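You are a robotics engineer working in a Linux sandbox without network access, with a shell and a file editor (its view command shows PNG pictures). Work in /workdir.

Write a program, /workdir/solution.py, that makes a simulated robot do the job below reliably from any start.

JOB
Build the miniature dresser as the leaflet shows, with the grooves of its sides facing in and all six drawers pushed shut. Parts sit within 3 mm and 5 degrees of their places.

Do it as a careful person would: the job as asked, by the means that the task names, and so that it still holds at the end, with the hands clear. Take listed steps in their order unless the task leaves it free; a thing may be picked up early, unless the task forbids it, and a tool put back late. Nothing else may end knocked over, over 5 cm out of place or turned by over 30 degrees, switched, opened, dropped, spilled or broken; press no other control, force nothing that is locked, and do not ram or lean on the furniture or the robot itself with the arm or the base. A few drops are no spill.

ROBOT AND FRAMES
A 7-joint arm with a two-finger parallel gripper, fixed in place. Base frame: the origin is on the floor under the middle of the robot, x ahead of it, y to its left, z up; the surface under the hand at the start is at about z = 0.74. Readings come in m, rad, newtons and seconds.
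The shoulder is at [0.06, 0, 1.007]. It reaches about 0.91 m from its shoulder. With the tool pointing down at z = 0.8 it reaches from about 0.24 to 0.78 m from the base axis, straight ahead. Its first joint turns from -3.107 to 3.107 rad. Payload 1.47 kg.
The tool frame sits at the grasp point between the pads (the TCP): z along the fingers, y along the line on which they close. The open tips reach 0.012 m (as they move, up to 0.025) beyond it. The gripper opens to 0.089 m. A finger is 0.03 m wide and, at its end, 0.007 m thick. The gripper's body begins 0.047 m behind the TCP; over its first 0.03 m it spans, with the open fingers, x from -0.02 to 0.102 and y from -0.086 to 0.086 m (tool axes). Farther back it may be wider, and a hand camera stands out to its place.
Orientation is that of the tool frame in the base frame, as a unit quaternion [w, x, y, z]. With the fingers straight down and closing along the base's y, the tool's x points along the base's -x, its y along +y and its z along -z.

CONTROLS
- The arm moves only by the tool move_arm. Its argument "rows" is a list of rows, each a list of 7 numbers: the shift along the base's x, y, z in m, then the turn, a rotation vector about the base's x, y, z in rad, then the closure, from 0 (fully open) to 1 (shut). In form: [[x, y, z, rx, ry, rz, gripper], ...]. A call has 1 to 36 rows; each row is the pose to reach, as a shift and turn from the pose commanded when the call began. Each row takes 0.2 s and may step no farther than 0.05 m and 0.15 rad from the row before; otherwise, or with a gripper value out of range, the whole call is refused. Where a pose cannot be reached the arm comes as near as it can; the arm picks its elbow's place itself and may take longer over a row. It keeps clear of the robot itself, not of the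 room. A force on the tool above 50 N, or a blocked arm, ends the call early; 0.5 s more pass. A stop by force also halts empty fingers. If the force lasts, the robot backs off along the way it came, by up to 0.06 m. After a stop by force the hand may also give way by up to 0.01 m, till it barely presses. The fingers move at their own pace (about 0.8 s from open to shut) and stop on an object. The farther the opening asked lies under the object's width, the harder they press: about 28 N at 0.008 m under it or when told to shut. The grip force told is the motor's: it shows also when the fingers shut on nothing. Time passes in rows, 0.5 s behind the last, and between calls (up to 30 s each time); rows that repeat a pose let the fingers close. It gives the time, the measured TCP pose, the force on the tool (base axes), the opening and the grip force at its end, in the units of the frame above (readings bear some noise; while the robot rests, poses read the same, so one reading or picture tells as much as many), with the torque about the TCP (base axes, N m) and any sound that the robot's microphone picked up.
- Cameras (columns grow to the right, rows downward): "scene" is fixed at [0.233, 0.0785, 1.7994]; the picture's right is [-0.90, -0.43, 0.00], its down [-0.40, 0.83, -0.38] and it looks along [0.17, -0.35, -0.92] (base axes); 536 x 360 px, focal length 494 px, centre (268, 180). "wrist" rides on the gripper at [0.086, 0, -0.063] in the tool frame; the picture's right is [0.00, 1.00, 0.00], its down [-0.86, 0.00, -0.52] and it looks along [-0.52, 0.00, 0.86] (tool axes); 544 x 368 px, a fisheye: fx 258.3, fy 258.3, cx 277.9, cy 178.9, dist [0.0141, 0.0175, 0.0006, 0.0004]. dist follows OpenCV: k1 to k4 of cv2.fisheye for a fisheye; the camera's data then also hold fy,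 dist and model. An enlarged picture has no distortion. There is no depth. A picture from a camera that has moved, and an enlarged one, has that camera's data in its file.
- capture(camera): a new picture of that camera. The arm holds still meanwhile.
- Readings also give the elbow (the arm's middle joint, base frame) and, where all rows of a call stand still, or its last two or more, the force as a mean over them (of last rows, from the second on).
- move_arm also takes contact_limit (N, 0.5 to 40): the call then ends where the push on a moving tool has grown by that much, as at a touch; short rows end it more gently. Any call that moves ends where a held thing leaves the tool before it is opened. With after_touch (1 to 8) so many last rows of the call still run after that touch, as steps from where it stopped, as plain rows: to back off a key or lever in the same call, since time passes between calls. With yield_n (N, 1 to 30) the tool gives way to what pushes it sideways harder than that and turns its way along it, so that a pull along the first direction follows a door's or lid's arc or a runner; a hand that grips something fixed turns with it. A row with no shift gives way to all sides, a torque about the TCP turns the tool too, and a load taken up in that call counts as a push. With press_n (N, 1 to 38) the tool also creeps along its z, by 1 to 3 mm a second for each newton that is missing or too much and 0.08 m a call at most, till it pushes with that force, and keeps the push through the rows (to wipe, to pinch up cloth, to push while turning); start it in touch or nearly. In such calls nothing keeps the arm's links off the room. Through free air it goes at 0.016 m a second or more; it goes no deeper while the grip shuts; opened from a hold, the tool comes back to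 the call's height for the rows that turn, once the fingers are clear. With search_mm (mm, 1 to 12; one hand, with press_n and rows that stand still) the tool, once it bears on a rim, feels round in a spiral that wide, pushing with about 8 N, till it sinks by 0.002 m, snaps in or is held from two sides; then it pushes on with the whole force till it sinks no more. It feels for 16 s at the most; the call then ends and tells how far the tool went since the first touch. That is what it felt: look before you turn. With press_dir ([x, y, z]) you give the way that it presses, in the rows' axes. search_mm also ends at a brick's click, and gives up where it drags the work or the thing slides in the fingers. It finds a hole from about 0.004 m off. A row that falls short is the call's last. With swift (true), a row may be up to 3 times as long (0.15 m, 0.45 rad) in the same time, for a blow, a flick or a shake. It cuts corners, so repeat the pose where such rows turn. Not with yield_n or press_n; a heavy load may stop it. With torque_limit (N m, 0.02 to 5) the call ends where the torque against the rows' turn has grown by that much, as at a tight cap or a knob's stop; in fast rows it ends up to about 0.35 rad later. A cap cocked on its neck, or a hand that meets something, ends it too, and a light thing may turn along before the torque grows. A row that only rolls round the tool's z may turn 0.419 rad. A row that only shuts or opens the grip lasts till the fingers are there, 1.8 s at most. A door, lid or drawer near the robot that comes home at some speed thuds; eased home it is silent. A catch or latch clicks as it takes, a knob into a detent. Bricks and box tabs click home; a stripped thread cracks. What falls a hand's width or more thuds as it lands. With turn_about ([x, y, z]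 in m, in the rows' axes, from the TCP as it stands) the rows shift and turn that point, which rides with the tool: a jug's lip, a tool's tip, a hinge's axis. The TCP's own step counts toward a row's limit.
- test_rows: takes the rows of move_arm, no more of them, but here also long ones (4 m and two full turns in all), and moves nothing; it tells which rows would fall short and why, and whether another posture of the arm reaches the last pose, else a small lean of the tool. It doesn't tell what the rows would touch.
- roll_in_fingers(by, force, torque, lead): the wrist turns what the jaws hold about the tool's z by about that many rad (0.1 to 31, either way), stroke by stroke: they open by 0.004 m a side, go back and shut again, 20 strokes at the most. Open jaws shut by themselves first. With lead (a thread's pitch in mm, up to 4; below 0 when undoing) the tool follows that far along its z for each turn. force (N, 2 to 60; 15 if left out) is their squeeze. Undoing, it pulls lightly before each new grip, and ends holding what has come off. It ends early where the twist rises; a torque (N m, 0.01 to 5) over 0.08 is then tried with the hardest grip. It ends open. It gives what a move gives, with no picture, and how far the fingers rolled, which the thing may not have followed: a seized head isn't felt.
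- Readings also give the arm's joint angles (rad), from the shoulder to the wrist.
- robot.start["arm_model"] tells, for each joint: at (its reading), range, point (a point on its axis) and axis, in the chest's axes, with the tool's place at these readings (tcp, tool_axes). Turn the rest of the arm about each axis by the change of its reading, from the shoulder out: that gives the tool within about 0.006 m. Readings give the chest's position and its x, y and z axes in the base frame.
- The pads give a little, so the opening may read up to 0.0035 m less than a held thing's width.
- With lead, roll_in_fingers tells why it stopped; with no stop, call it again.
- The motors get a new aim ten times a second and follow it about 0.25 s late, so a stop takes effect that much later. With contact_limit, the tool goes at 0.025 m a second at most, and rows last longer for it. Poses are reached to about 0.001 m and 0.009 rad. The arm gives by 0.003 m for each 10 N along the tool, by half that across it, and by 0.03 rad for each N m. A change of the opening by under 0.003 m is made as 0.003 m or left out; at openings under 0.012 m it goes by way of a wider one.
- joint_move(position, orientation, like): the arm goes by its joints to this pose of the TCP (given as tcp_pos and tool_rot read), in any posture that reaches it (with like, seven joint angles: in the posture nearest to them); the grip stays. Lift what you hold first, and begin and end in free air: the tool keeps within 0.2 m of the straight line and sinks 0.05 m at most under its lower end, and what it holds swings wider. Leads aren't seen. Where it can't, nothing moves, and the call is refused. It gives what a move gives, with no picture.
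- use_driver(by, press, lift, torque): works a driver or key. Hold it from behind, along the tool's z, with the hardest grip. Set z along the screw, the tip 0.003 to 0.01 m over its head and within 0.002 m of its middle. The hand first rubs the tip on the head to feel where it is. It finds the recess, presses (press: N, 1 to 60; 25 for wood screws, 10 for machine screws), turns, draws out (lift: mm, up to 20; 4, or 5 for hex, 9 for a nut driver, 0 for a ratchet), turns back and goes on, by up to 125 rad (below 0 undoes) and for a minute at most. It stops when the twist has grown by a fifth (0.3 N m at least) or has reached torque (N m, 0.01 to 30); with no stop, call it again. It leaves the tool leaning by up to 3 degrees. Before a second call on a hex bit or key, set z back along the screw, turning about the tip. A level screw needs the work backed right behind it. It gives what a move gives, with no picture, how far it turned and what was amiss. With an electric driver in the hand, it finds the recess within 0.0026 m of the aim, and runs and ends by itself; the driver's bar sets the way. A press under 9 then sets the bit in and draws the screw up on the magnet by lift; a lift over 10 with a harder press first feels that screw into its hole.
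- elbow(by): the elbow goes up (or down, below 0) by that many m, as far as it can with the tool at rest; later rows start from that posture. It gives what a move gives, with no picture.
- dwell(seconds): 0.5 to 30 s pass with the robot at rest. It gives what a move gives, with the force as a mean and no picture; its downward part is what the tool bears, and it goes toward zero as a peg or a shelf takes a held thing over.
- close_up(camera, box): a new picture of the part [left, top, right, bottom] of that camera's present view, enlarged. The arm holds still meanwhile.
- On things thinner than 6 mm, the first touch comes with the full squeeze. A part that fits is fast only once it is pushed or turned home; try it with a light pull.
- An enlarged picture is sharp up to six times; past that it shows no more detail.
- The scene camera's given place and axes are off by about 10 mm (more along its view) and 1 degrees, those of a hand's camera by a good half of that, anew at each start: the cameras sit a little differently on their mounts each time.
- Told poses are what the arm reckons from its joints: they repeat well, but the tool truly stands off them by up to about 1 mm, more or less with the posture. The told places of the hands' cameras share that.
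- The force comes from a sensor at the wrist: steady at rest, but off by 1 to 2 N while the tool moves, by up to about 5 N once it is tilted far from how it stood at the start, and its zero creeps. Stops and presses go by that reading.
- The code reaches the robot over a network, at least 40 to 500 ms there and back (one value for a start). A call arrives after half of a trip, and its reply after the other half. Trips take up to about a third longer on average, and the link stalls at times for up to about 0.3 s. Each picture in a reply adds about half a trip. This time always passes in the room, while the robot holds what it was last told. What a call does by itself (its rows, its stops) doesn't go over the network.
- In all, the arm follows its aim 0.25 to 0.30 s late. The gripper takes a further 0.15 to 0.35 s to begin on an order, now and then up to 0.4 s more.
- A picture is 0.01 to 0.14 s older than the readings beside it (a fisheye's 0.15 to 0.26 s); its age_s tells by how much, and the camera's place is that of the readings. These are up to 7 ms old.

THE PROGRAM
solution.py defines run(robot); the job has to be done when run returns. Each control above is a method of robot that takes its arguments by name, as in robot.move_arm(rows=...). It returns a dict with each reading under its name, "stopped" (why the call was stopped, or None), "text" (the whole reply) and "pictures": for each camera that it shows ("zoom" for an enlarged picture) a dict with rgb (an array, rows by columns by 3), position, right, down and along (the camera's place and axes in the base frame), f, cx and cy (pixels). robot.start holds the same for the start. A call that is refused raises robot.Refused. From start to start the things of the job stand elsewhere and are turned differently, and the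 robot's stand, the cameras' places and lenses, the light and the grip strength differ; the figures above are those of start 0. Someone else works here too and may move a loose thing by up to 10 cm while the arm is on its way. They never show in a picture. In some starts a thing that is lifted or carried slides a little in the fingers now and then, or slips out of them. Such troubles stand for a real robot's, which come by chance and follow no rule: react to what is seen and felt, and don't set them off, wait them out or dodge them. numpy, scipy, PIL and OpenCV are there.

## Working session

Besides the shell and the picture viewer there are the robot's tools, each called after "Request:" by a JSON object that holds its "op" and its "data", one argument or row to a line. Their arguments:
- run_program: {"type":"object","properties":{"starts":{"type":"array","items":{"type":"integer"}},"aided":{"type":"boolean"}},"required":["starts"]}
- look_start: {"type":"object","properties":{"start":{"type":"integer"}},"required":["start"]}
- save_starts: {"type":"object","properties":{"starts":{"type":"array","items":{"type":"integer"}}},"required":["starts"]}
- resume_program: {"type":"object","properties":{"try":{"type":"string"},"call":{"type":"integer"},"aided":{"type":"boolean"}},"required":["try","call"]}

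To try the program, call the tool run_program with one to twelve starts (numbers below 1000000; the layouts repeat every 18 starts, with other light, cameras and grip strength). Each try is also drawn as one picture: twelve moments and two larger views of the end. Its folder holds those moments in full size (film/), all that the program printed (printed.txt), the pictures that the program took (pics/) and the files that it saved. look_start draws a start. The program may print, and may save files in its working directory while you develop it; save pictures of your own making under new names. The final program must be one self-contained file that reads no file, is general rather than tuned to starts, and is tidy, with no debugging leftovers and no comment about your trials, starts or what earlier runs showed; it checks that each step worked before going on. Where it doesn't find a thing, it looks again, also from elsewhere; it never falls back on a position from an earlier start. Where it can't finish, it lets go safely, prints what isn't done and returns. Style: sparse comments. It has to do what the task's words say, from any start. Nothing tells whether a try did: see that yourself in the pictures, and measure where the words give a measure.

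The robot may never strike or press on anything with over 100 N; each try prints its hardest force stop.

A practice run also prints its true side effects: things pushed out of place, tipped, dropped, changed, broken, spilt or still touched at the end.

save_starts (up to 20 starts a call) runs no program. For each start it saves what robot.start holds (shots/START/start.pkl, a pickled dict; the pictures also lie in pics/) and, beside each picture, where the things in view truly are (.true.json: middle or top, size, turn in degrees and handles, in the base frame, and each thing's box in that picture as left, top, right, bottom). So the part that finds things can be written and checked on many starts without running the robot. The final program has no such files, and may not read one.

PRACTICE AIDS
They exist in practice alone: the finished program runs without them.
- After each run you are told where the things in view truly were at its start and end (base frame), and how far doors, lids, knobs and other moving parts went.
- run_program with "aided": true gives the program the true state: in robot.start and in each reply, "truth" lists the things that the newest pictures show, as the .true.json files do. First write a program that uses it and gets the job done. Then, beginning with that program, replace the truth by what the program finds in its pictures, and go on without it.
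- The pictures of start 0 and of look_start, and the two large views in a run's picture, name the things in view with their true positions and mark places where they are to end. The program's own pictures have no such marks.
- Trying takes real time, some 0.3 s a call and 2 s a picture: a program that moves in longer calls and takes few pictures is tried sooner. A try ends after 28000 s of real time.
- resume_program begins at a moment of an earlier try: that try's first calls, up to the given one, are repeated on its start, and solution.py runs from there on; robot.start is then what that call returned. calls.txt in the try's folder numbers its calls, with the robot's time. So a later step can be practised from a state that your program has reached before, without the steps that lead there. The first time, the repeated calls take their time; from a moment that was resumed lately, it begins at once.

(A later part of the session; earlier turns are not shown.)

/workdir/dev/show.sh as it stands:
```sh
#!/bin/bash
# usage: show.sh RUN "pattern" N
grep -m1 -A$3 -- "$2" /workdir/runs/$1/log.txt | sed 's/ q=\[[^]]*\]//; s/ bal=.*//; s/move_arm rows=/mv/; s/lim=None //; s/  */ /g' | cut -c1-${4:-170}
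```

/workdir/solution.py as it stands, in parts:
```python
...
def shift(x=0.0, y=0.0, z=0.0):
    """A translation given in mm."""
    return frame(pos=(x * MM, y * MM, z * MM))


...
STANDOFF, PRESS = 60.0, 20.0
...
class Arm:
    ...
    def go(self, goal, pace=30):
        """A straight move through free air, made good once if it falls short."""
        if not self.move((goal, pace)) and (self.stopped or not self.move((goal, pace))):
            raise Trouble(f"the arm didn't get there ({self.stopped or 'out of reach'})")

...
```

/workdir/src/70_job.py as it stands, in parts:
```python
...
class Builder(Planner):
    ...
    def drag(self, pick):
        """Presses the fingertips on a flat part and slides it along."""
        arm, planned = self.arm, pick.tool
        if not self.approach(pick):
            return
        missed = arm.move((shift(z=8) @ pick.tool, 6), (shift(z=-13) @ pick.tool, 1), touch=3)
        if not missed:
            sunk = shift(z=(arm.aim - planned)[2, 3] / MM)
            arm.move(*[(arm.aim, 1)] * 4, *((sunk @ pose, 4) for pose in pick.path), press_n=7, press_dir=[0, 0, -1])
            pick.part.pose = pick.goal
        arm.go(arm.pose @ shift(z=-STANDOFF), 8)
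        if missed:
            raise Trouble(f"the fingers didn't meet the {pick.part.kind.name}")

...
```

```bash
cd /workdir && cat src/25_kinds.py src/40_arm.py
```

```text
class Grasp:
    """A hold on a part: the tool's pose in the part's frame, and the width between the pads."""

    def __init__(self, pose, width, cost=0.0):
        self.pose, self.width, self.cost = pose, width, cost


def pinch(pads, side, lean, width, cost):
    """A grasp from the middle of the pads, the camera's side (0 is the front) and the lean towards it."""
    return Grasp(shift(*pads) @ turn("z", side) @ DOWN @ turn("y", -lean) @ shift(z=10 - tip(width)), width, cost)


def handles(shape):
    """Grasps all round a small part, for moving it to a better place."""
    size, found = shape.size, []
    for side, lean in itertools.product((0, 90, 180, 270), (0, 20, -20, 45, -45, 135, -135)):
        width, depth = size[:2] if side % 180 == 0 else size[1::-1]
        corner = [0, -np.sign(lean) * (depth / 2 - 9) * (abs(lean) > 20), np.sign(90 - abs(lean)) * (size[2] / 2 - 6)]
        if width < 70:
            found.append(pinch(shape.middle / MM + apply(turn("z", side), corner), side, lean, width, abs(lean) / 45))
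    return found


def panel_grasps(thick):
    """Grasps on a side or the divider: by its edges, and by its faces for when it has fallen on an edge."""
    return ([pinch((0, 0, HEIGHT - below), side, lean, 48, abs(lean) / 25) for side in (90, 270)
             for lean, below in ((0, 22), (12, 22), (-12, 22), (25, 22), (-25, 22), (45, 12), (-45, 12))]
            + [pinch((0, y, HEIGHT - 14), side, lean * np.sign(y) * np.sign(side - 90), thick, 3)
               for y in (-11, 11) for side in (0, 180) for lean in (38, 50)])


def lying_handles(thick):
    """Grasps from above on a side or the divider that lies on a face or on an edge."""
    return [pinch(apply(turn("z", side), [0, -np.sign(lean) * out, 45 + along]), side, lean, width,
                  abs(abs(lean) - 90) / 45 + abs(along) / 25)
            for side, width, out in ((0, thick, 13), (180, thick, 13), (90, 48, 0), (270, 48, 0))
            for lean in (70, 90, 110, -70, -90, -110) for along in (0, -28, 28)]


class Kind:
    """A sort of part: its shape, wood and number, the turns that leave it the same, how it rests and is held."""

    def __init__(self, name, shape, wood, count=0, same="", rests=(), grasps=(), knob=None):
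        self.name, self.shape, self.wood, self.count = name, shape, np.array(wood), count
        self.rests, self.grasps = rests, list(grasps)
        self.bulk = Shape(shape.solids + knob, shape.holes) if knob else shape
        self.front = Shape(knob) if knob else shape
        self.same = [np.eye(4)] + [self.turned(axis, 180) for axis in same]
        width, depth, _ = shape.size
        self.thin = depth < 6
        self.turns = [self.turned("z", yaw) @ self.turned("x", flip) for flip in (0, 180)
                      for yaw in range(0, 360, 90 if abs(width - depth) < 5 else 180)]
        self.twins = [self]

    def turned(self, axis, degrees):
        centre = frame(pos=self.shape.middle)
        return centre @ turn(axis, degrees) @ inv(centre)


# A wood's spread of hue, then its hues, as log(R/G) and log(G/B) less the board's. Dark wood is greyer where it shines.
RED, PALE = ((0.12, 0.16), (0.42, 0.12)), ((0.1, 0.11), (0.07, 0.14))
DARK = (0.07, 0.05), (0.08, -0.08), (0.17, 0.02)
UPRIGHT, BACK_DOWN, SIDE_DOWN = np.eye(4), turn("x", -90), turn("y", 90)
TUMBLED = [BACK_DOWN, SIDE_DOWN, turn("y", -90), turn("x", 180), turn("xy", (90, 20)), turn("xy", (90, -20))]
PROPPED = [turn(axis, angle) for axis in "xy" for angle in (27, -27)]
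ON_BASE, ON_TOP = -BOARD, HEIGHT + 9 - BOARD


def leaning(about_x, about_y, start=UPRIGHT):
    """Rests of a part that is propped up at these angles."""
    return [(turn(axis, angle) @ start, 0) for axis, angles in zip("xy", (about_x, about_y)) for angle in angles]


PANEL_RESTS = ([(UPRIGHT, 0), (SIDE_DOWN, 0), (SIDE_DOWN, ON_BASE)] + leaning((22, 44, 66, 90), (35, 62))
               + leaning((30,), (), SIDE_DOWN))

KINDS = {k.name: k for k in (
    Kind("base", BASE, DARK),
    Kind("side", SIDE, RED, 2, "", PANEL_RESTS, panel_grasps(8)),
    Kind("divider", DIVIDER, RED, 1, "z", PANEL_RESTS, panel_grasps(10)),
    Kind("back", BACK, PALE, 1, "xyz",
         [(turn("x", 3), 0), (UPRIGHT, 15), (BACK_DOWN, ON_TOP)] + leaning((0, 22, 44, 66), (22, 44, 66, 86), BACK_DOWN),
         [pinch((x, 0, z), side, lean, 4, abs(lean) / 25 + (x * (180 - side) < 0) / 2 + (z - 78) / 9)
          for x in (-31, 31) for z in (78, 87) for side in (90, 270) for lean in (0, 12, -12, 22, -22)]),
    Kind("top", TOP, DARK, 1, "y",
         [(UPRIGHT, lift) for lift in (9, 0, ON_TOP - 6, ON_TOP + 2)] + leaning((25, 50, 80), (20, 45, 70))
         + [(turn("x", angle), lift) for angle, lift in ((22, ON_TOP - 13), (-22, ON_TOP - 13), (38, ON_BASE))],
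         [pinch((x, 0, z), side, lean, 58, abs(lean) / 15 + abs(x) / 10)
          for x in (0, -48, 48) for side in (90, 270) for lean, z in ((0, 8), (0, 11), (10, 10), (-10, 10))]),
    Kind("shelf", SHELF, PALE, 4, "xyz",
         [(UPRIGHT, lift) for lift in (9, 0, ON_TOP)] + leaning((25, 50, 75), (25, 50, 75)),
         [pinch((0, -25, 5.3), 0, lean, 57.4, abs(lean - 10) / 10) for lean in (10, 6, 14, 0)]),
    Kind("drawer", DRAWER, PALE, 6, "", [(UPRIGHT, 0), (UPRIGHT, -9)] + [(rot, 0) for rot in TUMBLED + PROPPED],
         [pinch((0, -21, z), 0, lean, 51, abs(lean - 15) / 15)
          for lean, z in ((15, 18), (8, 17), (25, 19.5), (35, 20.5))], KNOB),
    Kind("rail", RAIL, RED, 1, "z",
         [(rot, lift) for lift in (0, ON_TOP) for rot in (UPRIGHT, BACK_DOWN)] + leaning((35,), (20, 45), BACK_DOWN),
         [pinch((0, 0, 15), side, lean, 5, abs(lean) / 20) for side in (90, 270) for lean in (0, 12, -12)]))}
RACKED = ("side", "divider", "back")

# All parts but the drawers come in or on a rack of two bars: their turn, distance from the middle, length and height.
RACKS = {"side": (0, 8, 32, 12), "divider": (0, 9, 32, 12), "back": (90, 6, 100, 12), "rail": (90, 6.7, 78, 10),
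         "top": (0, 46, 36, 9), "shelf": (0, 14, 34, 9)}
KINDS["side"].twins = KINDS["divider"].twins = [KINDS["side"], KINDS["divider"]]

# For moving a part to a better place: the grasps, and the ways to set it down, each with the grasps that lead on.
HANDLES = {name: handles(KINDS[name].shape) for name in ("top", "shelf", "drawer")}
HANDLES["drawer"] += [pinch(pads, side + about, lean, wall, 1 + abs(lean) / 45)
                      for pads, side, wall in (((-24, 0, 25), 0, 3), ((24, 0, 25), 0, 3), ((0, 21.7, 25), 90, 4.6))
                      for about in (0, 180) for lean in (0, 18, -18, 50, -50)]
STAGES = {name: [(UPRIGHT, KINDS[name].grasps)] for name in HANDLES}
STAGES["drawer"] += [(rot, [g for g in HANDLES["drawer"] if g.pose[2, 2] < -0.6]) for rot in TUMBLED[:3]]
HANDLES |= {"side": lying_handles(8), "divider": lying_handles(10)}
STAGES |= {name: [(turn(axis, angle), KINDS[name].grasps) for axis in "xy" for angle in (90, -90)]
           for name in ("side", "divider")}

# A fallen rail is taken by its edges (FLAT), laid on the top (LEDGE), tilted (SCOOPED) and taken again (SLANTED).
FLAT = [Grasp(inv(BACK_DOWN) @ pinch((0, 10.5, 9.4), side, 0, 21, 0).pose, 21) for side in (90, 270)]
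LEDGE = shift(0, -19.5, HEIGHT + 11.5) @ turn("z", 180) @ BACK_DOWN
SCOOPED = shift(0, -31.5, HEIGHT + 11) @ turn("x", 73) @ shift(0, 8.5, -11.5)
SLANTED = [pinch((0, 0, 28.8), side, lean, 5, 0) for side in (90, 270) for lean in (40, -40)]

# One that stands on its crest is set down aslant, so that it falls flat.
HANDLES["rail"] = FLAT + [pinch((0, 0, 4), side, 180, 5, 0) for side in (90, 270)]
STAGES["rail"] = [(turn("x", angle), []) for angle in (145, -145)]

# Where a finger may go under a fallen back: a frame on its rim, with z inward, and the way across (mm).
RIMS = ([(shift(x, 0, 102) @ turn("y", 180), 102) for x in range(-48, 49, 16)]
        + [(shift(65, 0, z) @ turn("y", -90), 130) for z in range(15, 88, 12)])
SKEWS = (0, 25, -25, 45, -45)

# A frame on the rear rim of a lying back, and the places along the board between its rack and the base, and over the rack.
REAR = shift(0, -2, 102) @ turn("x", 90)
BESIDE_RACK, OVER_RACK = -147, -215

# Offsets for one try after another: along the camera's line of sight, where doubt is greatest, and across it.
NUDGES = ((0, 0), (0, 0), (1.2, 0), (-1.2, 0), (0, 0.8), (0, -0.8), (2.4, 0), (-2.4, 0))


class Slot:
    """Where a part belongs. It engages `stroke` mm before its seat and is let go at one of the `stops`."""

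    def __init__(self, name, seat, stroke, stops=(0,)):
        self.name, self.kind, self.seat = name, KINDS[name.split()[-1]], seat
        self.stroke, self.stops, self.slides = stroke, stops, stops[0] > 0
        self.out = np.array([0, -1, 0] if self.slides else [0, 0, 1])
        self.approach, self.ready = self.at(stroke + 15), self.at(stroke + 2.5)
        self.entry = [self.at(stroke + 1.5), self.at(stroke - (7 if self.slides else 5))]
        self.nudges = [shift(b, 0, a) if self.slides else shift(a, b) for a, b in NUDGES]

    def at(self, out):
        return shift(*(self.out * out)) @ self.seat


class BackSlot(Slot):
    """The back dips one corner into its groove, slides it to the groove's end, and then rocks level."""

    def __init__(self):
        super().__init__("back", shift(0, 23.6, -12), 12)
        self.approach, self.ready, *self.entry = (
            self.at(out) @ shift(x - 65, y) @ turn("y", -tilt) @ shift(65) for x, y, out, tilt in
            ((3, 4, 25, 4), (3, 0, 14.5, 4), (3, 0, 13.5, 4), (3, 0, 7, 4), (-1.8, 0, 7, 4), (-1.8, 0, 6, 0)))
        self.nudges = [shift(y=y) for y in (0, 0, 0.8, -0.8, 1.5, -1.5)]


COLUMNS = (("left", -31), ("right", 31))
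FLOORS = (0.0, *(z + 2.0 for z in GROOVES))
SLOTS = ([Slot("left side", shift(-61, -3), 12.8), Slot("right side", shift(61, -3) @ turn("z", 180), 12.8),
          Slot("divider", shift(0, -3), 12.8), BackSlot(), Slot("top", shift(0, -1, HEIGHT), 10)]
         + [Slot(f"{tier} {column} shelf", shift(x, -3, z), 48, (25, 29))
            for tier, z in zip(("lower", "upper"), GROOVES) for column, x in COLUMNS]
         + [Slot(f"{tier} {column} drawer", shift(x, -3, z + 0.4), 48, (26, 30))
            for tier, z in zip(("bottom", "middle", "upper"), FLOORS) for column, x in COLUMNS]
         + [Slot("rail", shift(0, 18, HEIGHT + 9), 8)])


class Part:
    def __init__(self, kind, pose):
        self.kind, self.pose, self.slot, self.moves = kind, pose, None, 0

    @property
    def centre(self):
        return apply(self.pose, self.kind.shape.middle)

    @property
    def corners(self):
        return apply(self.pose, self.kind.bulk.corners)


# ---------------------------------------------------------------- the arm

class Trouble(Exception):
    """A step didn't work out; the caller looks again and retries."""


class Impasse(Trouble):
    """No way is seen to go on, so the parts may not lie as was thought."""


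class Chain:
    """The arm's kinematics, for choosing postures."""

    def __init__(self, start):
        model = start["arm_model"]
        chest = frame(np.transpose(start["chest axes"]), start["chest position"])
        self.at, (self.low, self.high) = np.array(model["at"]), np.transpose(model["range"])
        self.points, self.axes = apply(chest, np.array(model["point"])), np.array(model["axis"]) @ chest[:3, :3].T
        self.axes /= norm(self.axes, axis=1)[:, None]
        self.tool = chest @ frame(Rotation.from_matrix(np.transpose(model["tool_axes"])).as_matrix(), model["tcp"])
        self.shoulder = self.points[0]

    def forward(self, joints):
        m, points, axes = np.eye(4), [], []
        for point, axis, angle in zip(self.points, self.axes, joints - self.at):
            points.append(apply(m, point))
            axes.append(m[:3, :3] @ axis)
            rot = cv2.Rodrigues(axis * angle)[0]
            m = m @ frame(rot, point - rot @ point)
        return m @ self.tool, np.array(points), np.array(axes)

    def solve(self, goal, seed):
        """Joints for the pose, with the elbow as upright as the limits allow; None if out of reach."""
        low, high = self.low + 0.1, self.high - 0.1
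        # The arm bridges the small gap in its wrist's roll by itself, with a swing of the elbow.
        low[3], low[6], high[6] = 0.62, -3.19, 3.19
        q, lean = np.clip(seed, low, high), 0.004 * np.array([0, 0, 1, 0, 0.5, 0, 0])
        for _ in range(40):
            pose, points, axes = self.forward(q)
            miss = np.r_[goal[:3, 3] - pose[:3, 3], 0.3 * cv2.Rodrigues(goal[:3, :3] @ pose[:3, :3].T)[0][:, 0]]
            rates = np.vstack([np.cross(axes, pose[:3, 3] - points).T, 0.3 * axes.T, np.diag(lean)])
            wanted, free = np.r_[miss, -lean * q], np.ones(7, bool)
            for _ in range(3):
                j = rates * free
                d = np.linalg.solve(j.T @ j + 1e-4 * np.eye(7), j.T @ wanted)
                stuck = free & ((q <= low) & (d < 0) | (q >= high) & (d > 0))
                if not stuck.any():
                    break
                free &= ~stuck
            q = np.clip(q + d * min(1.0, 0.5 / max(np.abs(d).max(), 1e-9)), low, high)
            if np.abs(d).max() < 3e-3:
                break
        near_body = q[0] > 1.8 and q[1] > 0.75
        return q if norm(miss) < 2 * MM and abs(q[2]) < 1.3 and not near_body else None

    def postures(self, goal):
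        wrist = goal[:3, 3] - 0.25 * goal[:3, 2] - self.shoulder
        if norm(wrist) > 0.75:
            return []
        seed = np.array([np.arctan2(wrist[1], wrist[0]), 0, 0, 1.6, 0, 1.5, 0])
        x = self.forward(seed)[0][:3, :3].T @ goal[:3, 0]
        roll = np.arctan2(x[1], x[0])
        rolls = [roll] if abs(roll) < 2.4 else [roll, roll - np.sign(roll) * 2 * np.pi]
        found = [self.solve(goal, np.r_[seed[:6], r]) for r in rolls]
        return sorted((q for q in found if q is not None), key=lambda q: abs(q[2]) + 0.5 * abs(q[6]))

    def line(self, first, last, shares):
        """The tool's poses on the direct way between two postures."""
        return [self.forward(first + s * (last - first))[0] for s in shares]

    def sweep(self, first, last):
        """The poses between the ends of that way, a row apart at the most."""
        shares = np.linspace(0, 1, 21)
        poses = self.line(first, last, shares)
        rows = np.cumsum([0] + [max(np.divide(gap(a, b), (40, 7.6))) for a, b in zip(poses, poses[1:])])
        return self.line(first, last, np.interp(np.linspace(0, rows[-1], int(rows[-1]) + 2), rows, shares)[1:-1])


def apart(a, b):
    """How much two postures differ, leaving aside turns of two joints that cancel each other."""
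    d = a - b
    return np.abs([d[0] + d[2], d[1], d[3], d[5], d[4] + d[6]]).max()


def between(a, b, share):
    rot = cv2.Rodrigues(rotvec(b @ inv(a)) * share)[0]
    return frame(rot @ a[:3, :3], a[:3, 3] + (b[:3, 3] - a[:3, 3]) * share)


class Arm:
    def __init__(self, robot):
        self.robot, self.chain = robot, Chain(robot.start)
        self.closure, self.mount, self.lens = 0.0, np.eye(4), View(robot.start["pictures"]["wrist"])
        self.read(robot.start)
        self.aim = self.pose

    def read(self, reply):
        w, x, y, z = reply["tool_rot"]
        self.pose = frame(Rotation.from_quat([x, y, z, w]).as_matrix(), reply["tcp_pos"])
        self.opening, self.joints = reply["gripper_width"] / MM, np.array(reply["joint angles"])
        self.stopped = reply["stopped"]

    def move(self, *legs, touch=None, **options):
        """Straight moves; a leg is (pose, mm for each row). True if the last pose was reached."""
        path, last = [], self.aim
        for goal, pace in legs:
            length, angle = gap(last, goal)
            count = max(1, int(np.ceil(max(length / pace, angle / min(8.4, max(1.0, 0.4 * pace))))))
            path += [between(last, goal, (k + 1) / count) for k in range(count)]
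            last = goal
        options |= {"contact_limit": float(touch)} if touch else {}
        while path:
            part = list(itertools.takewhile(lambda p: gap(self.aim, p)[1] < 150, path[:36]))
            path = path[len(part):]
            rows = [[*(p[:3, 3] - self.aim[:3, 3]), *rotvec(p @ inv(self.aim)), self.closure] for p in part]
            self.read(self.robot.move_arm(rows=np.array(rows).tolist(), **options))
            self.aim = part[-1]
            length, angle = gap(self.aim, self.pose)
            if self.stopped or length > 5 or angle > 2.5:
                self.aim = self.pose
                return False
        return True

    def go(self, goal, pace=30):
        """A straight move through free air, made good once if it falls short."""
        if not self.move((goal, pace)) and (self.stopped or not self.move((goal, pace))):
            raise Trouble(f"the arm didn't get there ({self.stopped or 'out of reach'})")

    def grip(self, opening):
        self.closure = float(np.clip(1 - opening / 88.9, 0, 1))
        self.move((self.aim, 1))

    def repose(self, joints):
        """Takes up the posture nearest to these joints, with the tool's pose unchanged."""
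        x, y, z, w = Rotation.from_matrix(self.aim[:3, :3]).as_quat().tolist()
        try:
            self.read(self.robot.joint_move(position=self.aim[:3, 3].tolist(), orientation=[w, x, y, z],
                                            like=joints.tolist()))
        except self.robot.Refused:
            return
        if self.stopped:
            self.aim = self.pose
            raise Trouble(f"the arm was stopped ({self.stopped})")

    def view(self, picture):
        view = View(picture, self.pose, self.opening)
        view.pose = view.mounted(self.mount)
        return view

    def settle(self):
        self.read(self.robot.dwell(seconds=0.5))
        length, angle = gap(self.aim, self.pose)
        if length > 1.2 or angle > 0.7:
            self.aim = self.pose

    def zoom(self, middle, half):
        half = np.minimum(np.clip(half, 46, 170), np.minimum(middle, self.lens.size - middle))
        area = np.rint(np.r_[middle - half, middle + half]).astype(int).tolist()
        return self.view(self.robot.close_up(camera="wrist", box=area)["pictures"]["zoom"])

    def look(self):
        """A wide picture of what lies before the wrist camera."""
        self.settle()
        return self.zoom(self.lens.centre, 135)

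    def look_at(self, points, margin=6):
        """An enlarged wrist picture of these points, with a margin in mm."""
        self.settle()
        seen = apply(inv(self.pose @ self.mount @ CAMERA), points)
        pixels = self.lens.pixels(seen).clip([4, 4], self.lens.size - [5, 24])
        return self.zoom((pixels.min(axis=0) + pixels.max(axis=0)) / 2,
                         np.ptp(pixels, axis=0).max() / 2 + self.lens.f * margin * MM / norm(seen, axis=1).min())
```

```bash
cd /workdir && cat dev/x_next.py dev/resume.py && cat tmp/show.sh && wc -l runs/066*/log.txt && cut -c1-200 runs/066*/log.txt | head -120
```

```text
def main(b):
    slot = next(s for s in SLOTS if s not in b.done)
    b.fill(slot)
    print('done', [s.name for s in b.done])
import sys,pickle
run,call=sys.argv[1],int(sys.argv[2])
M=pickle.load(open(f'/workdir/runs/{run}/log.pkl','rb'))['marks']; w=M[call]
F=pickle.load(open(f'/workdir/runs/{sys.argv[3]}/log.pkl','rb'))['marks'] if len(sys.argv)>3 else M
w['first']=F[min(F)]['parts']
if len(sys.argv)>3: w.pop('stands',None)
open('/workdir/solution.py','a').write(f'\nRESUME = {pickle.dumps(w)!r}\n')
#!/bin/bash
# run from to: condensed log
awk -v a=$2 -v b=$3 '{ if (match($0,/\[[0-9]+\] /)) { n=substr($0,RSTART+1,RLENGTH-3)+0 } } n>=a && n<=b' runs/$1/log.txt | grep -E "${4:-take|!!|==|STOP|set down|  fit }" | sed 's/  */ /g; s/q=\[[^]]*\]//; s/move_arm //; s/; the commanded.*//' | cut -c1-${5:-170}
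401 runs/066_start146/log.txt
== back mark 2 t=451
!! drag back[-168.   92.   -1.][  -3. -146.  102.] back[-147.   68.  -18.][-90.  -0.   0.]
  take back[-168.   92.   -1.][  -3. -146.  102.] cost 0.51 room 0 g [  0. -27.  68.] [-0.  1.  0.] [ 0.81  0.4  -0.07  1.98 -0.43  0.55  2.18]
  route slack 1.06 z 272
  [3] move_arm rows=9 lim=None t=459.0 p=[515.2 369.2 848.3] F=[ 0.1 -0.5 -0.5] w=88.7 q=[ 0.78  0.39 -0.04  1.98 -0.44  0.57  2.18] 
  [4] move_arm rows=1 lim=None t=460.2 p=[514.7 369.2 842.4] F=[ 0.1 -0.4 -0.3] w=88.7 q=[ 0.78  0.4  -0.05  1.98 -0.44  0.56  2.19] 
  [5] move_arm rows=1 lim=None t=462.6 p=[514.7 369.2 842.7] F=[ 0.1 -0.5 -0.3] w=20.0 q=[ 0.78  0.4  -0.05  1.98 -0.44  0.56  2.19] 
  fit 1 @7 back: d=[-0.45 -0.27  0.32][-0.53  0.15 -0.01] sup=0.69 bal=0.47 ev=64 n=305
  [8] move_arm rows=31 lim=3.0 t=470.1 p=[535.  368.8 787.5] F=[-0.5 -0.7  0. ] w=20.0 q=[ 0.76  0.55 -0.07  1.92 -0.45  0.46  2.19] STOP stopped in row 20: the force on the tool changed by as much as
  [9] move_arm rows=17 lim=None t=474.5 p=[512.3 347.  775.8] F=[ 1.7 -0.4  2.5] w=20.9 q=[ 0.79  0.49 -0.12  2.07 -0.53  0.34  2.23] 
  [10] move_arm rows=8 lim=None t=477.1 p=[489.1 347.1 829.1] F=[-0.1 -0.3 -0.4] w=20.0 q=[ 0.81  0.33 -0.09  2.13 -0.48  0.46  2.19] 
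   OFF [-2.05  0.05 -2.85] 0.4430113557007953
== back mark 10 t=477
!! drag back[-147.   68.  -18.][-90.  -0.   0.] back[-215.   69.  -12.][-102.   -0.   -0.]
  take back[-147.   68.  -18.][-90.  -0.   0.] cost 1.77 room 0 g [ -0. -30.  84.] [0.   0.71 0.71] [ 0.84  0.4  -0.13  2.11 -1.55  0.45  2.15]
  route slack 1.23 z 120
  [11] move_arm rows=12 lim=None t=481.0 p=[524.8 346.1 885.1] F=[-0.2 -0.4 -0.6] w=20.0 q=[ 0.89  0.26 -0.17  2.14 -1.33  0.48  1.9 ] 
   OFF [-1.61 -0.74 -2.78] 0.5388081838670883
  [12] move_arm rows=3 lim=None t=482.6 p=[524.3 346.8 819.9] F=[ 0.1 -0.1  0.1] w=20.0 q=[ 0.9   0.41 -0.19  2.11 -1.54  0.44  2.15] 
   OFF [-2.11 -0.04 -2.67] 0.4632999154306945
  [13] move_arm rows=1 lim=None t=483.9 p=[524.  346.5 820. ] F=[ 0.  -0.4  0.2] w=20.0 q=[ 0.9   0.41 -0.19  2.11 -1.53  0.44  2.15] 
   OFF [-2.41 -0.34 -2.57] 0.31591453063272706
  fit 2 @15 back: d=[-1.99  7.83  0.45][-0.33 -0.85 -5.23] sup=0.71 bal=0.43 ev=64 n=257
  fit 3 @15 back: d=[5.94 7.83 0.44][-0.3  -0.99 -5.25] sup=0.71 bal=0.43 ev=64 n=256
  fit 4 @15 back: d=[1.97 7.83 0.44][-0.31 -0.92 -5.24] sup=0.71 bal=0.43 ev=64 n=256
  fit 5 @15 back: d=[-5.39  7.94  0.56][-0.01  0.74 -5.35] sup=0.72 bal=0.43 ev=66 n=257
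  fit 6 @15 back: d=[-9.36  7.93  0.57][-0.02  0.81 -5.35] sup=0.72 bal=0.43 ev=65 n=257
== back mark 15 t=485
!! drag back[-149.   76.  -18.][-90.   3.  -5.] back[-147.   68.  -18.][-90.  -0.   0.]
  take back[-149.   76.  -18.][-90.   3.  -5.] cost 0.21 room 0 g [ -0. -27.  34.] [ 0.  1. -0.] [ 0.65  0.53 -0.    1.7  -0.01  0.93  1.27]
  route slack 1.13 z 80
  [16] move_arm rows=12 lim=None t=493.4 p=[527.6 352.  847.8] F=[-0.2 -0.4 -0.9] w=20.0 q=[ 0.5   0.53  0.17  1.68 -0.11  0.96  1.34] 
  [17] move_arm rows=1 lim=None t=494.6 p=[527.7 351.6 837.2] F=[-0.2 -0.3 -0.8] w=20.0 q=[ 0.5   0.54  0.17  1.69 -0.11  0.94  1.34] 
  [18] move_arm rows=1 lim=None t=495.8 p=[527.6 351.6 837.4] F=[ 0.1 -0.5 -0.6] w=20.0 q=[ 0.5   0.54  0.17  1.69 -0.11  0.94  1.34] 
  fit 7 @20 back: d=[ 0.43 -0.08  0.12][ 0.06  0.66 -0.3 ] sup=0.82 bal=0.48 ev=76 n=287
  [21] move_arm rows=31 lim=3.0 t=503.1 p=[527.2 350.7 778.2] F=[ 0.1 -0.8  0.4] w=20.0 q=[ 0.51  0.63  0.15  1.73 -0.13  0.79  1.35] STOP stopped in row 19: the force on the tool changed by as much a
  [22] move_arm rows=10 lim=None t=506.1 p=[523.6 348.2 778.3] F=[ 2.9 -0.4  5.8] w=20.3 q=[ 0.5   0.61  0.16  1.77 -0.15  0.77  1.28] 
   OFF [4.58 0.93 0.1 ] 0.9257027439462033
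  [23] move_arm rows=8 lim=None t=508.7 p=[523.  348.3 833. ] F=[ 0.1 -0.4 -0.9] w=20.0 q=[ 0.5   0.52  0.18  1.74 -0.13  0.89  1.26] 
  [24] move_arm rows=1 lim=None t=509.9 p=[522.8 348.4 837.4] F=[ 0.3 -0.4 -0.7] w=20.0 q=[ 0.5   0.51  0.18  1.75 -0.12  0.89  1.27] 
== back mark 24 t=510
!! drag back[-147.   68.  -18.][-90.  -0.   0.] back[-215.   69.  -12.][-102.   -0.   -0.]
  take back[-147.   68.  -18.][-90.  -0.   0.] cost 1.60 room 0 g [ -0. -30.  84.] [0.   0.71 0.71] [ 0.84  0.4  -0.13  2.11 -1.55  0.45  2.15]
  route slack 1.22 z 120
  [25] move_arm rows=11 lim=None t=513.6 p=[526.4 346.2 887.8] F=[-0.1 -0.4  0. ] w=20.0 q=[ 0.81  0.25 -0.09  2.14 -1.36  0.48  1.91] 
  [26] move_arm rows=3 lim=None t=515.2 p=[526.8 346.8 821.7] F=[ 0.2 -0.1  0. ] w=20.0 q=[ 0.82  0.41 -0.11  2.1  -1.57  0.45  2.15] 
  [27] move_arm rows=1 lim=None t=516.4 p=[526.6 346.6 822.1] F=[ 0.2 -0.3  0.1] w=20.0 q=[ 0.82  0.4  -0.11  2.1  -1.56  0.45  2.15] 
  fit 8 @29 back: d=[0.83 1.01 0.65][-0.09  0.23 -3.06] sup=0.80 bal=0.46 ev=75 n=249
  [30] move_arm rows=32 lim=3.0 t=524.8 p=[570.9 343.5 777. ] F=[ 0.9 -0.4  0.8] w=20.0 q=[ 0.78  0.6  -0.13  1.94 -1.6   0.43  2.22] STOP stopped in row 25: the force on the tool changed by as much a
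  [31] move_arm rows=23 lim=None t=530.3 p=[570.  415.8 772.6] F=[ 0.8 -0.6  5.2] w=20.0 q=[ 0.82  0.71 -0.06  1.77 -1.47  0.5   2.09] 
   OFF [ 0.7   1.26 -4.4 ] 0.3077436704266032
  [32] move_arm rows=8 lim=None t=532.9 p=[526.5 416.1 806.6] F=[ 0.  -0.2 -0.3] w=20.0 q=[ 0.85  0.56 -0.02  1.91 -1.43  0.55  2.08] 
  [33] move_arm rows=2 lim=None t=534.3 p=[527.8 416.9 814.4] F=[ 0.1 -0.3  0. ] w=20.0 q=[ 0.85  0.54 -0.02  1.92 -1.42  0.55  2.07] 
== back mark 33 t=534
  take back[-215.   69.  -12.][-102.   -0.   -0.] cost 2.00 room 13 g [ 16.   0. 105.] [ 0.  0. -1.] [ 1.04  0.37 -0.05  2.18 -1.53  0.69  0.75]
  route slack 1.19 z 80
  [34] move_arm rows=15 lim=None t=540.1 p=[436.9 400.2 847.8] F=[ 0.1 -0.3  0.3] w=20.0 q=[ 0.92  0.3   0.08  2.2  -1.5   0.72  0.68] 
  [35] move_arm rows=1 lim=None t=541.3 p=[437.2 399.8 823.2] F=[ 0.1 -0.2 -0.1] w=20.0 q=[ 0.93  0.36  0.08  2.18 -1.56  0.72  0.76] 
  [36] move_arm rows=1 lim=None t=542.9 p=[437.  399.3 822.7] F=[ 0.  -0.2  0.2] w=29.9 q=[ 0.93  0.37  0.08  2.18 -1.56  0.73  0.76] 
  fit 9 @38 back: d=[6.02 0.06 0.3 ][  2.27   6.72 -10.54] sup=0.28 bal=0.18 ev=-11 n=280
  fit 10 @38 back: d=[  4.92 -16.34  -1.73][13.99  6.9  -9.51] sup=0.78 bal=0.50 ev=78 n=327
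== back mark 38 t=544
  take back[-210.   52.  -13.][ 92.  -1. -13.] cost 4.45 room 13 g [-58.   0. 107.] [ 0.42  0.   -0.91] [ 1.28  0.88 -0.11  1.34 -0.8   1.31  0.43]
  route slack 1.20 z 55
  [39] move_arm rows=7 lim=None t=549.1 p=[431.3 500.8 821.9] F=[ 0.3 -0.4 -0.4] w=29.9 q=[ 1.1   0.89  0.17  1.32 -0.99  1.41  0.5 ] 
  [40] move_arm rows=1 lim=None t=550.2 p=[431.1 500.9 821.5] F=[ 0.  -0.3 -0.5] w=29.9 q=[ 1.1   0.88  0.17  1.32 -0.99  1.41  0.5 ] 
  fit 11 @42 back: d=[-0.17 -7.64  5.4 ][-2.17  0.41  0.58] sup=0.82 bal=0.52 ev=89 n=254
== back mark 42 t=552
  take back[-210.   45.   -8.][ 89.  -0. -13.] cost 2.31 room 13 g [-32.   0. 105.] [ 0.  0. -1.] [ 1.19  0.46 -0.09  2.05 -1.37  0.77  0.89]
  route slack 1.22 z 54
  [43] move_arm rows=6 lim=None t=557.2 p=[415.2 449.1 821.6] F=[ 0.   0.  -0.2] w=29.9 q=[ 1.02  0.46  0.11  2.05 -1.44  0.83  0.91] 
  [44] move_arm rows=1 lim=None t=558.5 p=[415.3 449.4 821.6] F=[ 0.  -0.2  0. ] w=29.9 q=[ 1.02  0.46  0.11  2.05 -1.43  0.84  0.91] 
  fit 12 @46 back: d=[-0.27  0.2   0.08][-0.12  0.05 -0.14] sup=0.85 bal=0.64 ev=89 n=264
  [47] move_arm rows=36 lim=6.0 t=569.3 p=[480.1 440.3 819.9] F=[ 0.  -0.2 -0.3] w=29.9 q=[ 0.93  0.52  0.06  1.96 -1.49  0.74  0.85] 
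  [48] move_arm rows=34 lim=6.0 t=577.1 p=[537.7 425.1 860.4] F=[ 0.1 -0.7 -0.3] w=29.9 q=[ 0.43  0.53  0.38  1.77 -0.59  0.64 -0.22] 
  [49] move_arm rows=1 lim=None t=578.9 p=[537.3 425.5 860.3] F=[ 0.2 -0.5 -0.3] w=0.0 q=[ 0.43  0.53  0.38  1.77 -0.59  0.63 -0.22] 
  [50] move_arm rows=1 lim=None t=580.5 p=[537.3 425.5 860.3] F=[ 0.2 -0.6 -0.3] w=29.9 q=[ 0.43  0.53  0.38  1.77 -0.59  0.63 -0.22] 
  [51] move_arm rows=17 lim=None t=584.9 p=[416.  449.5 821.9] F=[ 0.1 -0.4  0.1] w=29.9 q=[ 1.01  0.46  0.12  2.05 -1.44  0.83  0.91] 
!! back: the fingers didn't get hold of the back
  route slack 1.13 z 200
  [52] move_arm rows=14 lim=None t=588.7 p=[433.9 478.6 968. ] F=[ 0.7 -0.2 -0.1] w=29.9 q=[ 0.59  0.16  0.31  2.07  0.08  0.38 -0.21] 
  [53] move_arm rows=1 lim=None t=589.9 p=[434.1 477.9 959.5] F=[ 0.3 -0.1 -0.1] w=29.9 q=[ 0.6   0.17  0.31  2.08  0.07  0.36 -0.21] 
  [54] move_arm rows=1 lim=None t=591.7 p=[434.2 477.9 959.9] F=[0.3 0.  0. ] w=88.7 q=[ 0.6   0.17  0.31  2.08  0.07  0.36 -0.21] 
  [57] move_arm rows=5 lim=None t=595.7 p=[436.  341.  959.3] F=[ 0.3 -0.1 -0.3] w=88.7 q=[ 0.46 -0.14  0.26  2.41  0.53  0.39 -0.76] 
  [60] move_arm rows=5 lim=None t=599.8 p=[329.5 421.7 959.7] F=[-0.1 -0.3 -0.3] w=88.7 q=[ 0.49 -0.19  0.53  2.47  0.32  0.31 -0.28] 
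    judge top[-175. -158.   -6.][-0. -0.  0.] 0.76 views 2 like 0.86
    judge rail[-335. -140.   -5.][-1.  0.  0.] 0.67 views 2 like 0.66
    judge back[-41.  33.  32.][ 1.  5. 89.] 0.50 views 1 like 0.45
    judge back[-48.  34.  46.][-2.  2. 89.] 0.43 views 1 like 0.35
    judge back[-208.   63.  -11.][-100.   10.  -14.] 0.56 views 2 like 0.83
    judge back[-72.  75. -15.][  32.  111. -135.] 0.42 views 1 like 0.52
    judge back[-208.   65.    1.][-68.   8. -12.] 0.40 views 2 like 0.83
    judge back[-71.  77.  -3.][  27.   99. -148.] 0.39 views 1 like 0.53
    judge back[-211.   53.   16.][-43.   4. -14.] 0.42 views 2 like 0.83
    judge back[-211.   54.   15.][-43.   4. -14.] 0.42 views 2 like 0.84
    judge back[-78.  62.   7.][  39.  117. -123.] 0.43 views 1 like 0.48
  route slack 1.25 z 192
  [63] move_arm rows=7 lim=None t=634.2 p=[511.5 373.  919.2] F=[-0.5 -0.1 -0.1] w=88.7 q=[ 0.31  0.19  0.37  2.16  0.42  0.32 -0.75] 
   planned [ 0.62  0.18  0.06  2.16  0.55  0.34 -0.84]
  [64] joint_move rows=0 lim=None t=635.7 p=[510.6 372.1 919.2] F=[0.1 0.  0.2] w=88.7 q=[ 0.57  0.18  0.11  2.16  0.54  0.34 -0.83] 
    identify back[-207.   65.  -11.][ 77. -13. -10.] same=True
    judge back[-207.   65.  -11.][ 77. -13. -10.] 0.64 views 3 like 0.84
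  FOUND 16 drawer[334. -71.  -7.][  -0.   -0. -159.] top[-175. -158.   -6.][-0. -0.  0.] drawer[367. 112. -10.][-11.  -9. -76.] drawer[  67. -204.   -7.][ -0.  -1. -93.] drawer[433. -32. -10.][ -8.  1
  route slack 1.24 z 151
  [67] move_arm rows=9 lim=None t=641.5 p=[ 447.   164.2 1039.4] F=[ 0.1 -0.2  0. ] w=88.7 q=[ 0.4  -0.48 -0.13  2.45  0.43  0.83 -1.01] 
  fit 13 @69 base+: d=[-0.2  -0.76  0.06][-0.04  0.02 -0.04] sup=0.74 bal=0.62 ev=84 n=300
  fit 14 @69 base+: d=[1.78 1.2  0.08][-0.04  0.02 -0.01] sup=0.70 bal=0.60 ev=80 n=314
  fit 15 @69 base+: d=[-3.07 -0.3  -0.03][ 0.   -0.02  0.11] sup=0.19 bal=0.17 ev=-20 n=342
  fit 16 @69 base+: d=[-16.35  -6.79   0.07][-0.04  0.   -6.57] sup=0.63 bal=0.56 ev=76 n=359
  fit 17 @69 base+: d=[-1.39 -0.17 -0.01][-0.01 -0.01 -0.17] sup=0.15 bal=0.14 ev=-32 n=343
  fit 18 @69 base+: d=[-11.64   7.    -0.01][-0.01 -0.   -0.19] sup=0.25 bal=0.21 ev=-13 n=392
== back mark 69 t=643
  take back[-207.   65.  -11.][ 77. -13. -10.] cost 1.92 room 13 g [ 16.   0. 105.] [ 0.  0. -1.] [ 1.19  0.5  -0.09  1.97 -1.15  0.93  0.62]
  route slack 1.06 z 272
  [70] move_arm rows=13 lim=None t=650.9 p=[433.9 421.2 824. ] F=[ 0.2 -0.1  0. ] w=88.7 q=[ 0.83  0.53  0.33  1.95 -1.3   1.09  0.68] 
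  [71] move_arm rows=2 lim=None t=652.3 p=[433.2 420.5 864. ] F=[-0.1 -0.3  0. ] w=88.7 q=[ 0.81  0.44  0.35  1.96 -1.24  1.1   0.59] 
   planned [ 1.19  0.5  -0.09  1.97 -1.15  0.93  0.62]
  [72] joint_move rows=0 lim=None t=654.0 p=[433.2 421.5 864.4] F=[-0.3 -0.5 -0.2] w=88.7 q=[ 1.19  0.42 -0.08  1.97 -1.1   0.97  0.54] 
  [73] move_arm rows=2 lim=None t=655.4 p=[433.3 421.4 824. ] F=[-0.1 -0.3  0.1] w=88.7 q=[ 1.19  0.5  -0.09  1.96 -1.14  0.93  0.62] 
  [74] move_arm rows=1 lim=None t=657.6 p=[433.2 421.1 824.1] F=[ 0.  -0.5  0. ] w=30.4 q=[ 1.19  0.5  -0.09  1.96 -1.14  0.93  0.62] 
```

```bash
cd /workdir && python3 - <<'E'
from tmp.sub import sub
sub('src/70_job.py', """            pick.part.pose = pick.goal
        arm.go(arm.pose @ shift(z=-STANDOFF), 8)
""", """            pick.part.pose = pick.goal
            arm.go(shift(z=14) @ arm.pose, 2)
        arm.go(arm.pose @ shift(z=-STANDOFF), 8)
""")
E
./mk.sh dev/wrap.py dev/x_next.py; python3 dev/resume.py 065_start146 197; tail -c 100 solution.py
```

```text
2438 solution.py
00\x00\x00\x00\xf0?\x94t\x94bN\x87\x94h\xa7h\xc0N\x87\x94h\xa7h\xc7N\x87\x94h\xa7h\xceN\x87\x94eu.'
```

Request:
{"op": "resume_program", "data": {
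  "try": "065_start146",
  "call": 197
}}

```text
start 146: the program ran to its end; ended at 715 s after 118 calls; force stops 0; side effects: none; picture: runs/067_start146/film.png
truly, at the start (base frame, m): dresser side middle [0.415, 0.35, 0.805], turned -90.0 degrees; dresser divider middle [0.415, 0.415, 0.805], turned -90.0 degrees; dresser side middle [0.415, 0.48, 0.805], turned 90.0 degrees; dresser back middle [0.502, 0.47, 0.8], turned -90.0 degrees; dresser top middle [0.312, 0.375, 0.762], turned -90.0 degrees; gallery rail middle [0.33, 0.535, 0.763], turned -90.0 degrees; drawer shelf middle [0.31, 0.065, 0.76], turned -90.0 degrees; drawer shelf middle [0.31, -0.015, 0.76], turned -90.0 degrees; drawer shelf middle [0.31, -0.095, 0.76], turned -90.0 degrees; drawer shelf middle [0.31, -0.175, 0.76], turned -90.0 degrees; miniature drawer middle [0.518, 0.065, 0.762], turned -151.0 degrees; miniature drawer middle [0.262, 0.138, 0.762], turned 177.0 degrees; miniature drawer middle [0.576, -0.163, 0.76], turned -166.0 degrees; miniature drawer middle [0.413, -0.005, 0.762], turned -164.0 degrees; miniature drawer middle [0.432, -0.229, 0.76], turned -164.0 degrees; miniature drawer middle [0.399, -0.132, 0.762], turned 111.0 degrees
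truly, at the end (base frame, m): dresser side middle [0.465, 0.261, 0.813], turned -90.0 degrees; dresser divider middle [0.465, 0.2, 0.813], turned -90.0 degrees; dresser side middle [0.465, 0.139, 0.813], turned 90.0 degrees; dresser back middle [0.492, 0.2, 0.807], turned -90.0 degrees; dresser top middle [0.312, 0.375, 0.762], turned -90.0 degrees; gallery rail middle [0.33, 0.535, 0.763], turned -90.0 degrees; drawer shelf middle [0.31, 0.065, 0.76], turned -90.0 degrees; drawer shelf middle [0.31, -0.015, 0.76], turned -90.0 degrees; drawer shelf middle [0.31, -0.095, 0.76], turned -90.0 degrees; drawer shelf middle [0.31, -0.175, 0.76], turned -90.0 degrees; miniature drawer middle [0.518, 0.065, 0.762], turned -151.0 degrees; miniature drawer middle [0.262, 0.138, 0.762], turned 177.0 degrees; miniature drawer middle [0.576, -0.163, 0.76], turned -166.0 degrees; miniature drawer middle [0.413, -0.005, 0.762], turned -164.0 degrees; miniature drawer middle [0.432, -0.229, 0.76], turned -164.0 degrees; miniature drawer middle [0.399, -0.132, 0.762], turned 111.0 degrees
@27 back: the arm was stopped on its way (out of reach)
@66 back: the back has slid in the fingers
@117 done ['left side', 'right side', 'divider', 'back']
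@117 drift [0.04 0.62] -0.1
@118 Not done: top, lower left shelf, lower right shelf, upper left shelf, upper right shelf, bottom left drawer, bottom right drawer, middle left drawer, middle right drawer, upper left drawer, upper right drawer, rail.
@118 t 714.4
```

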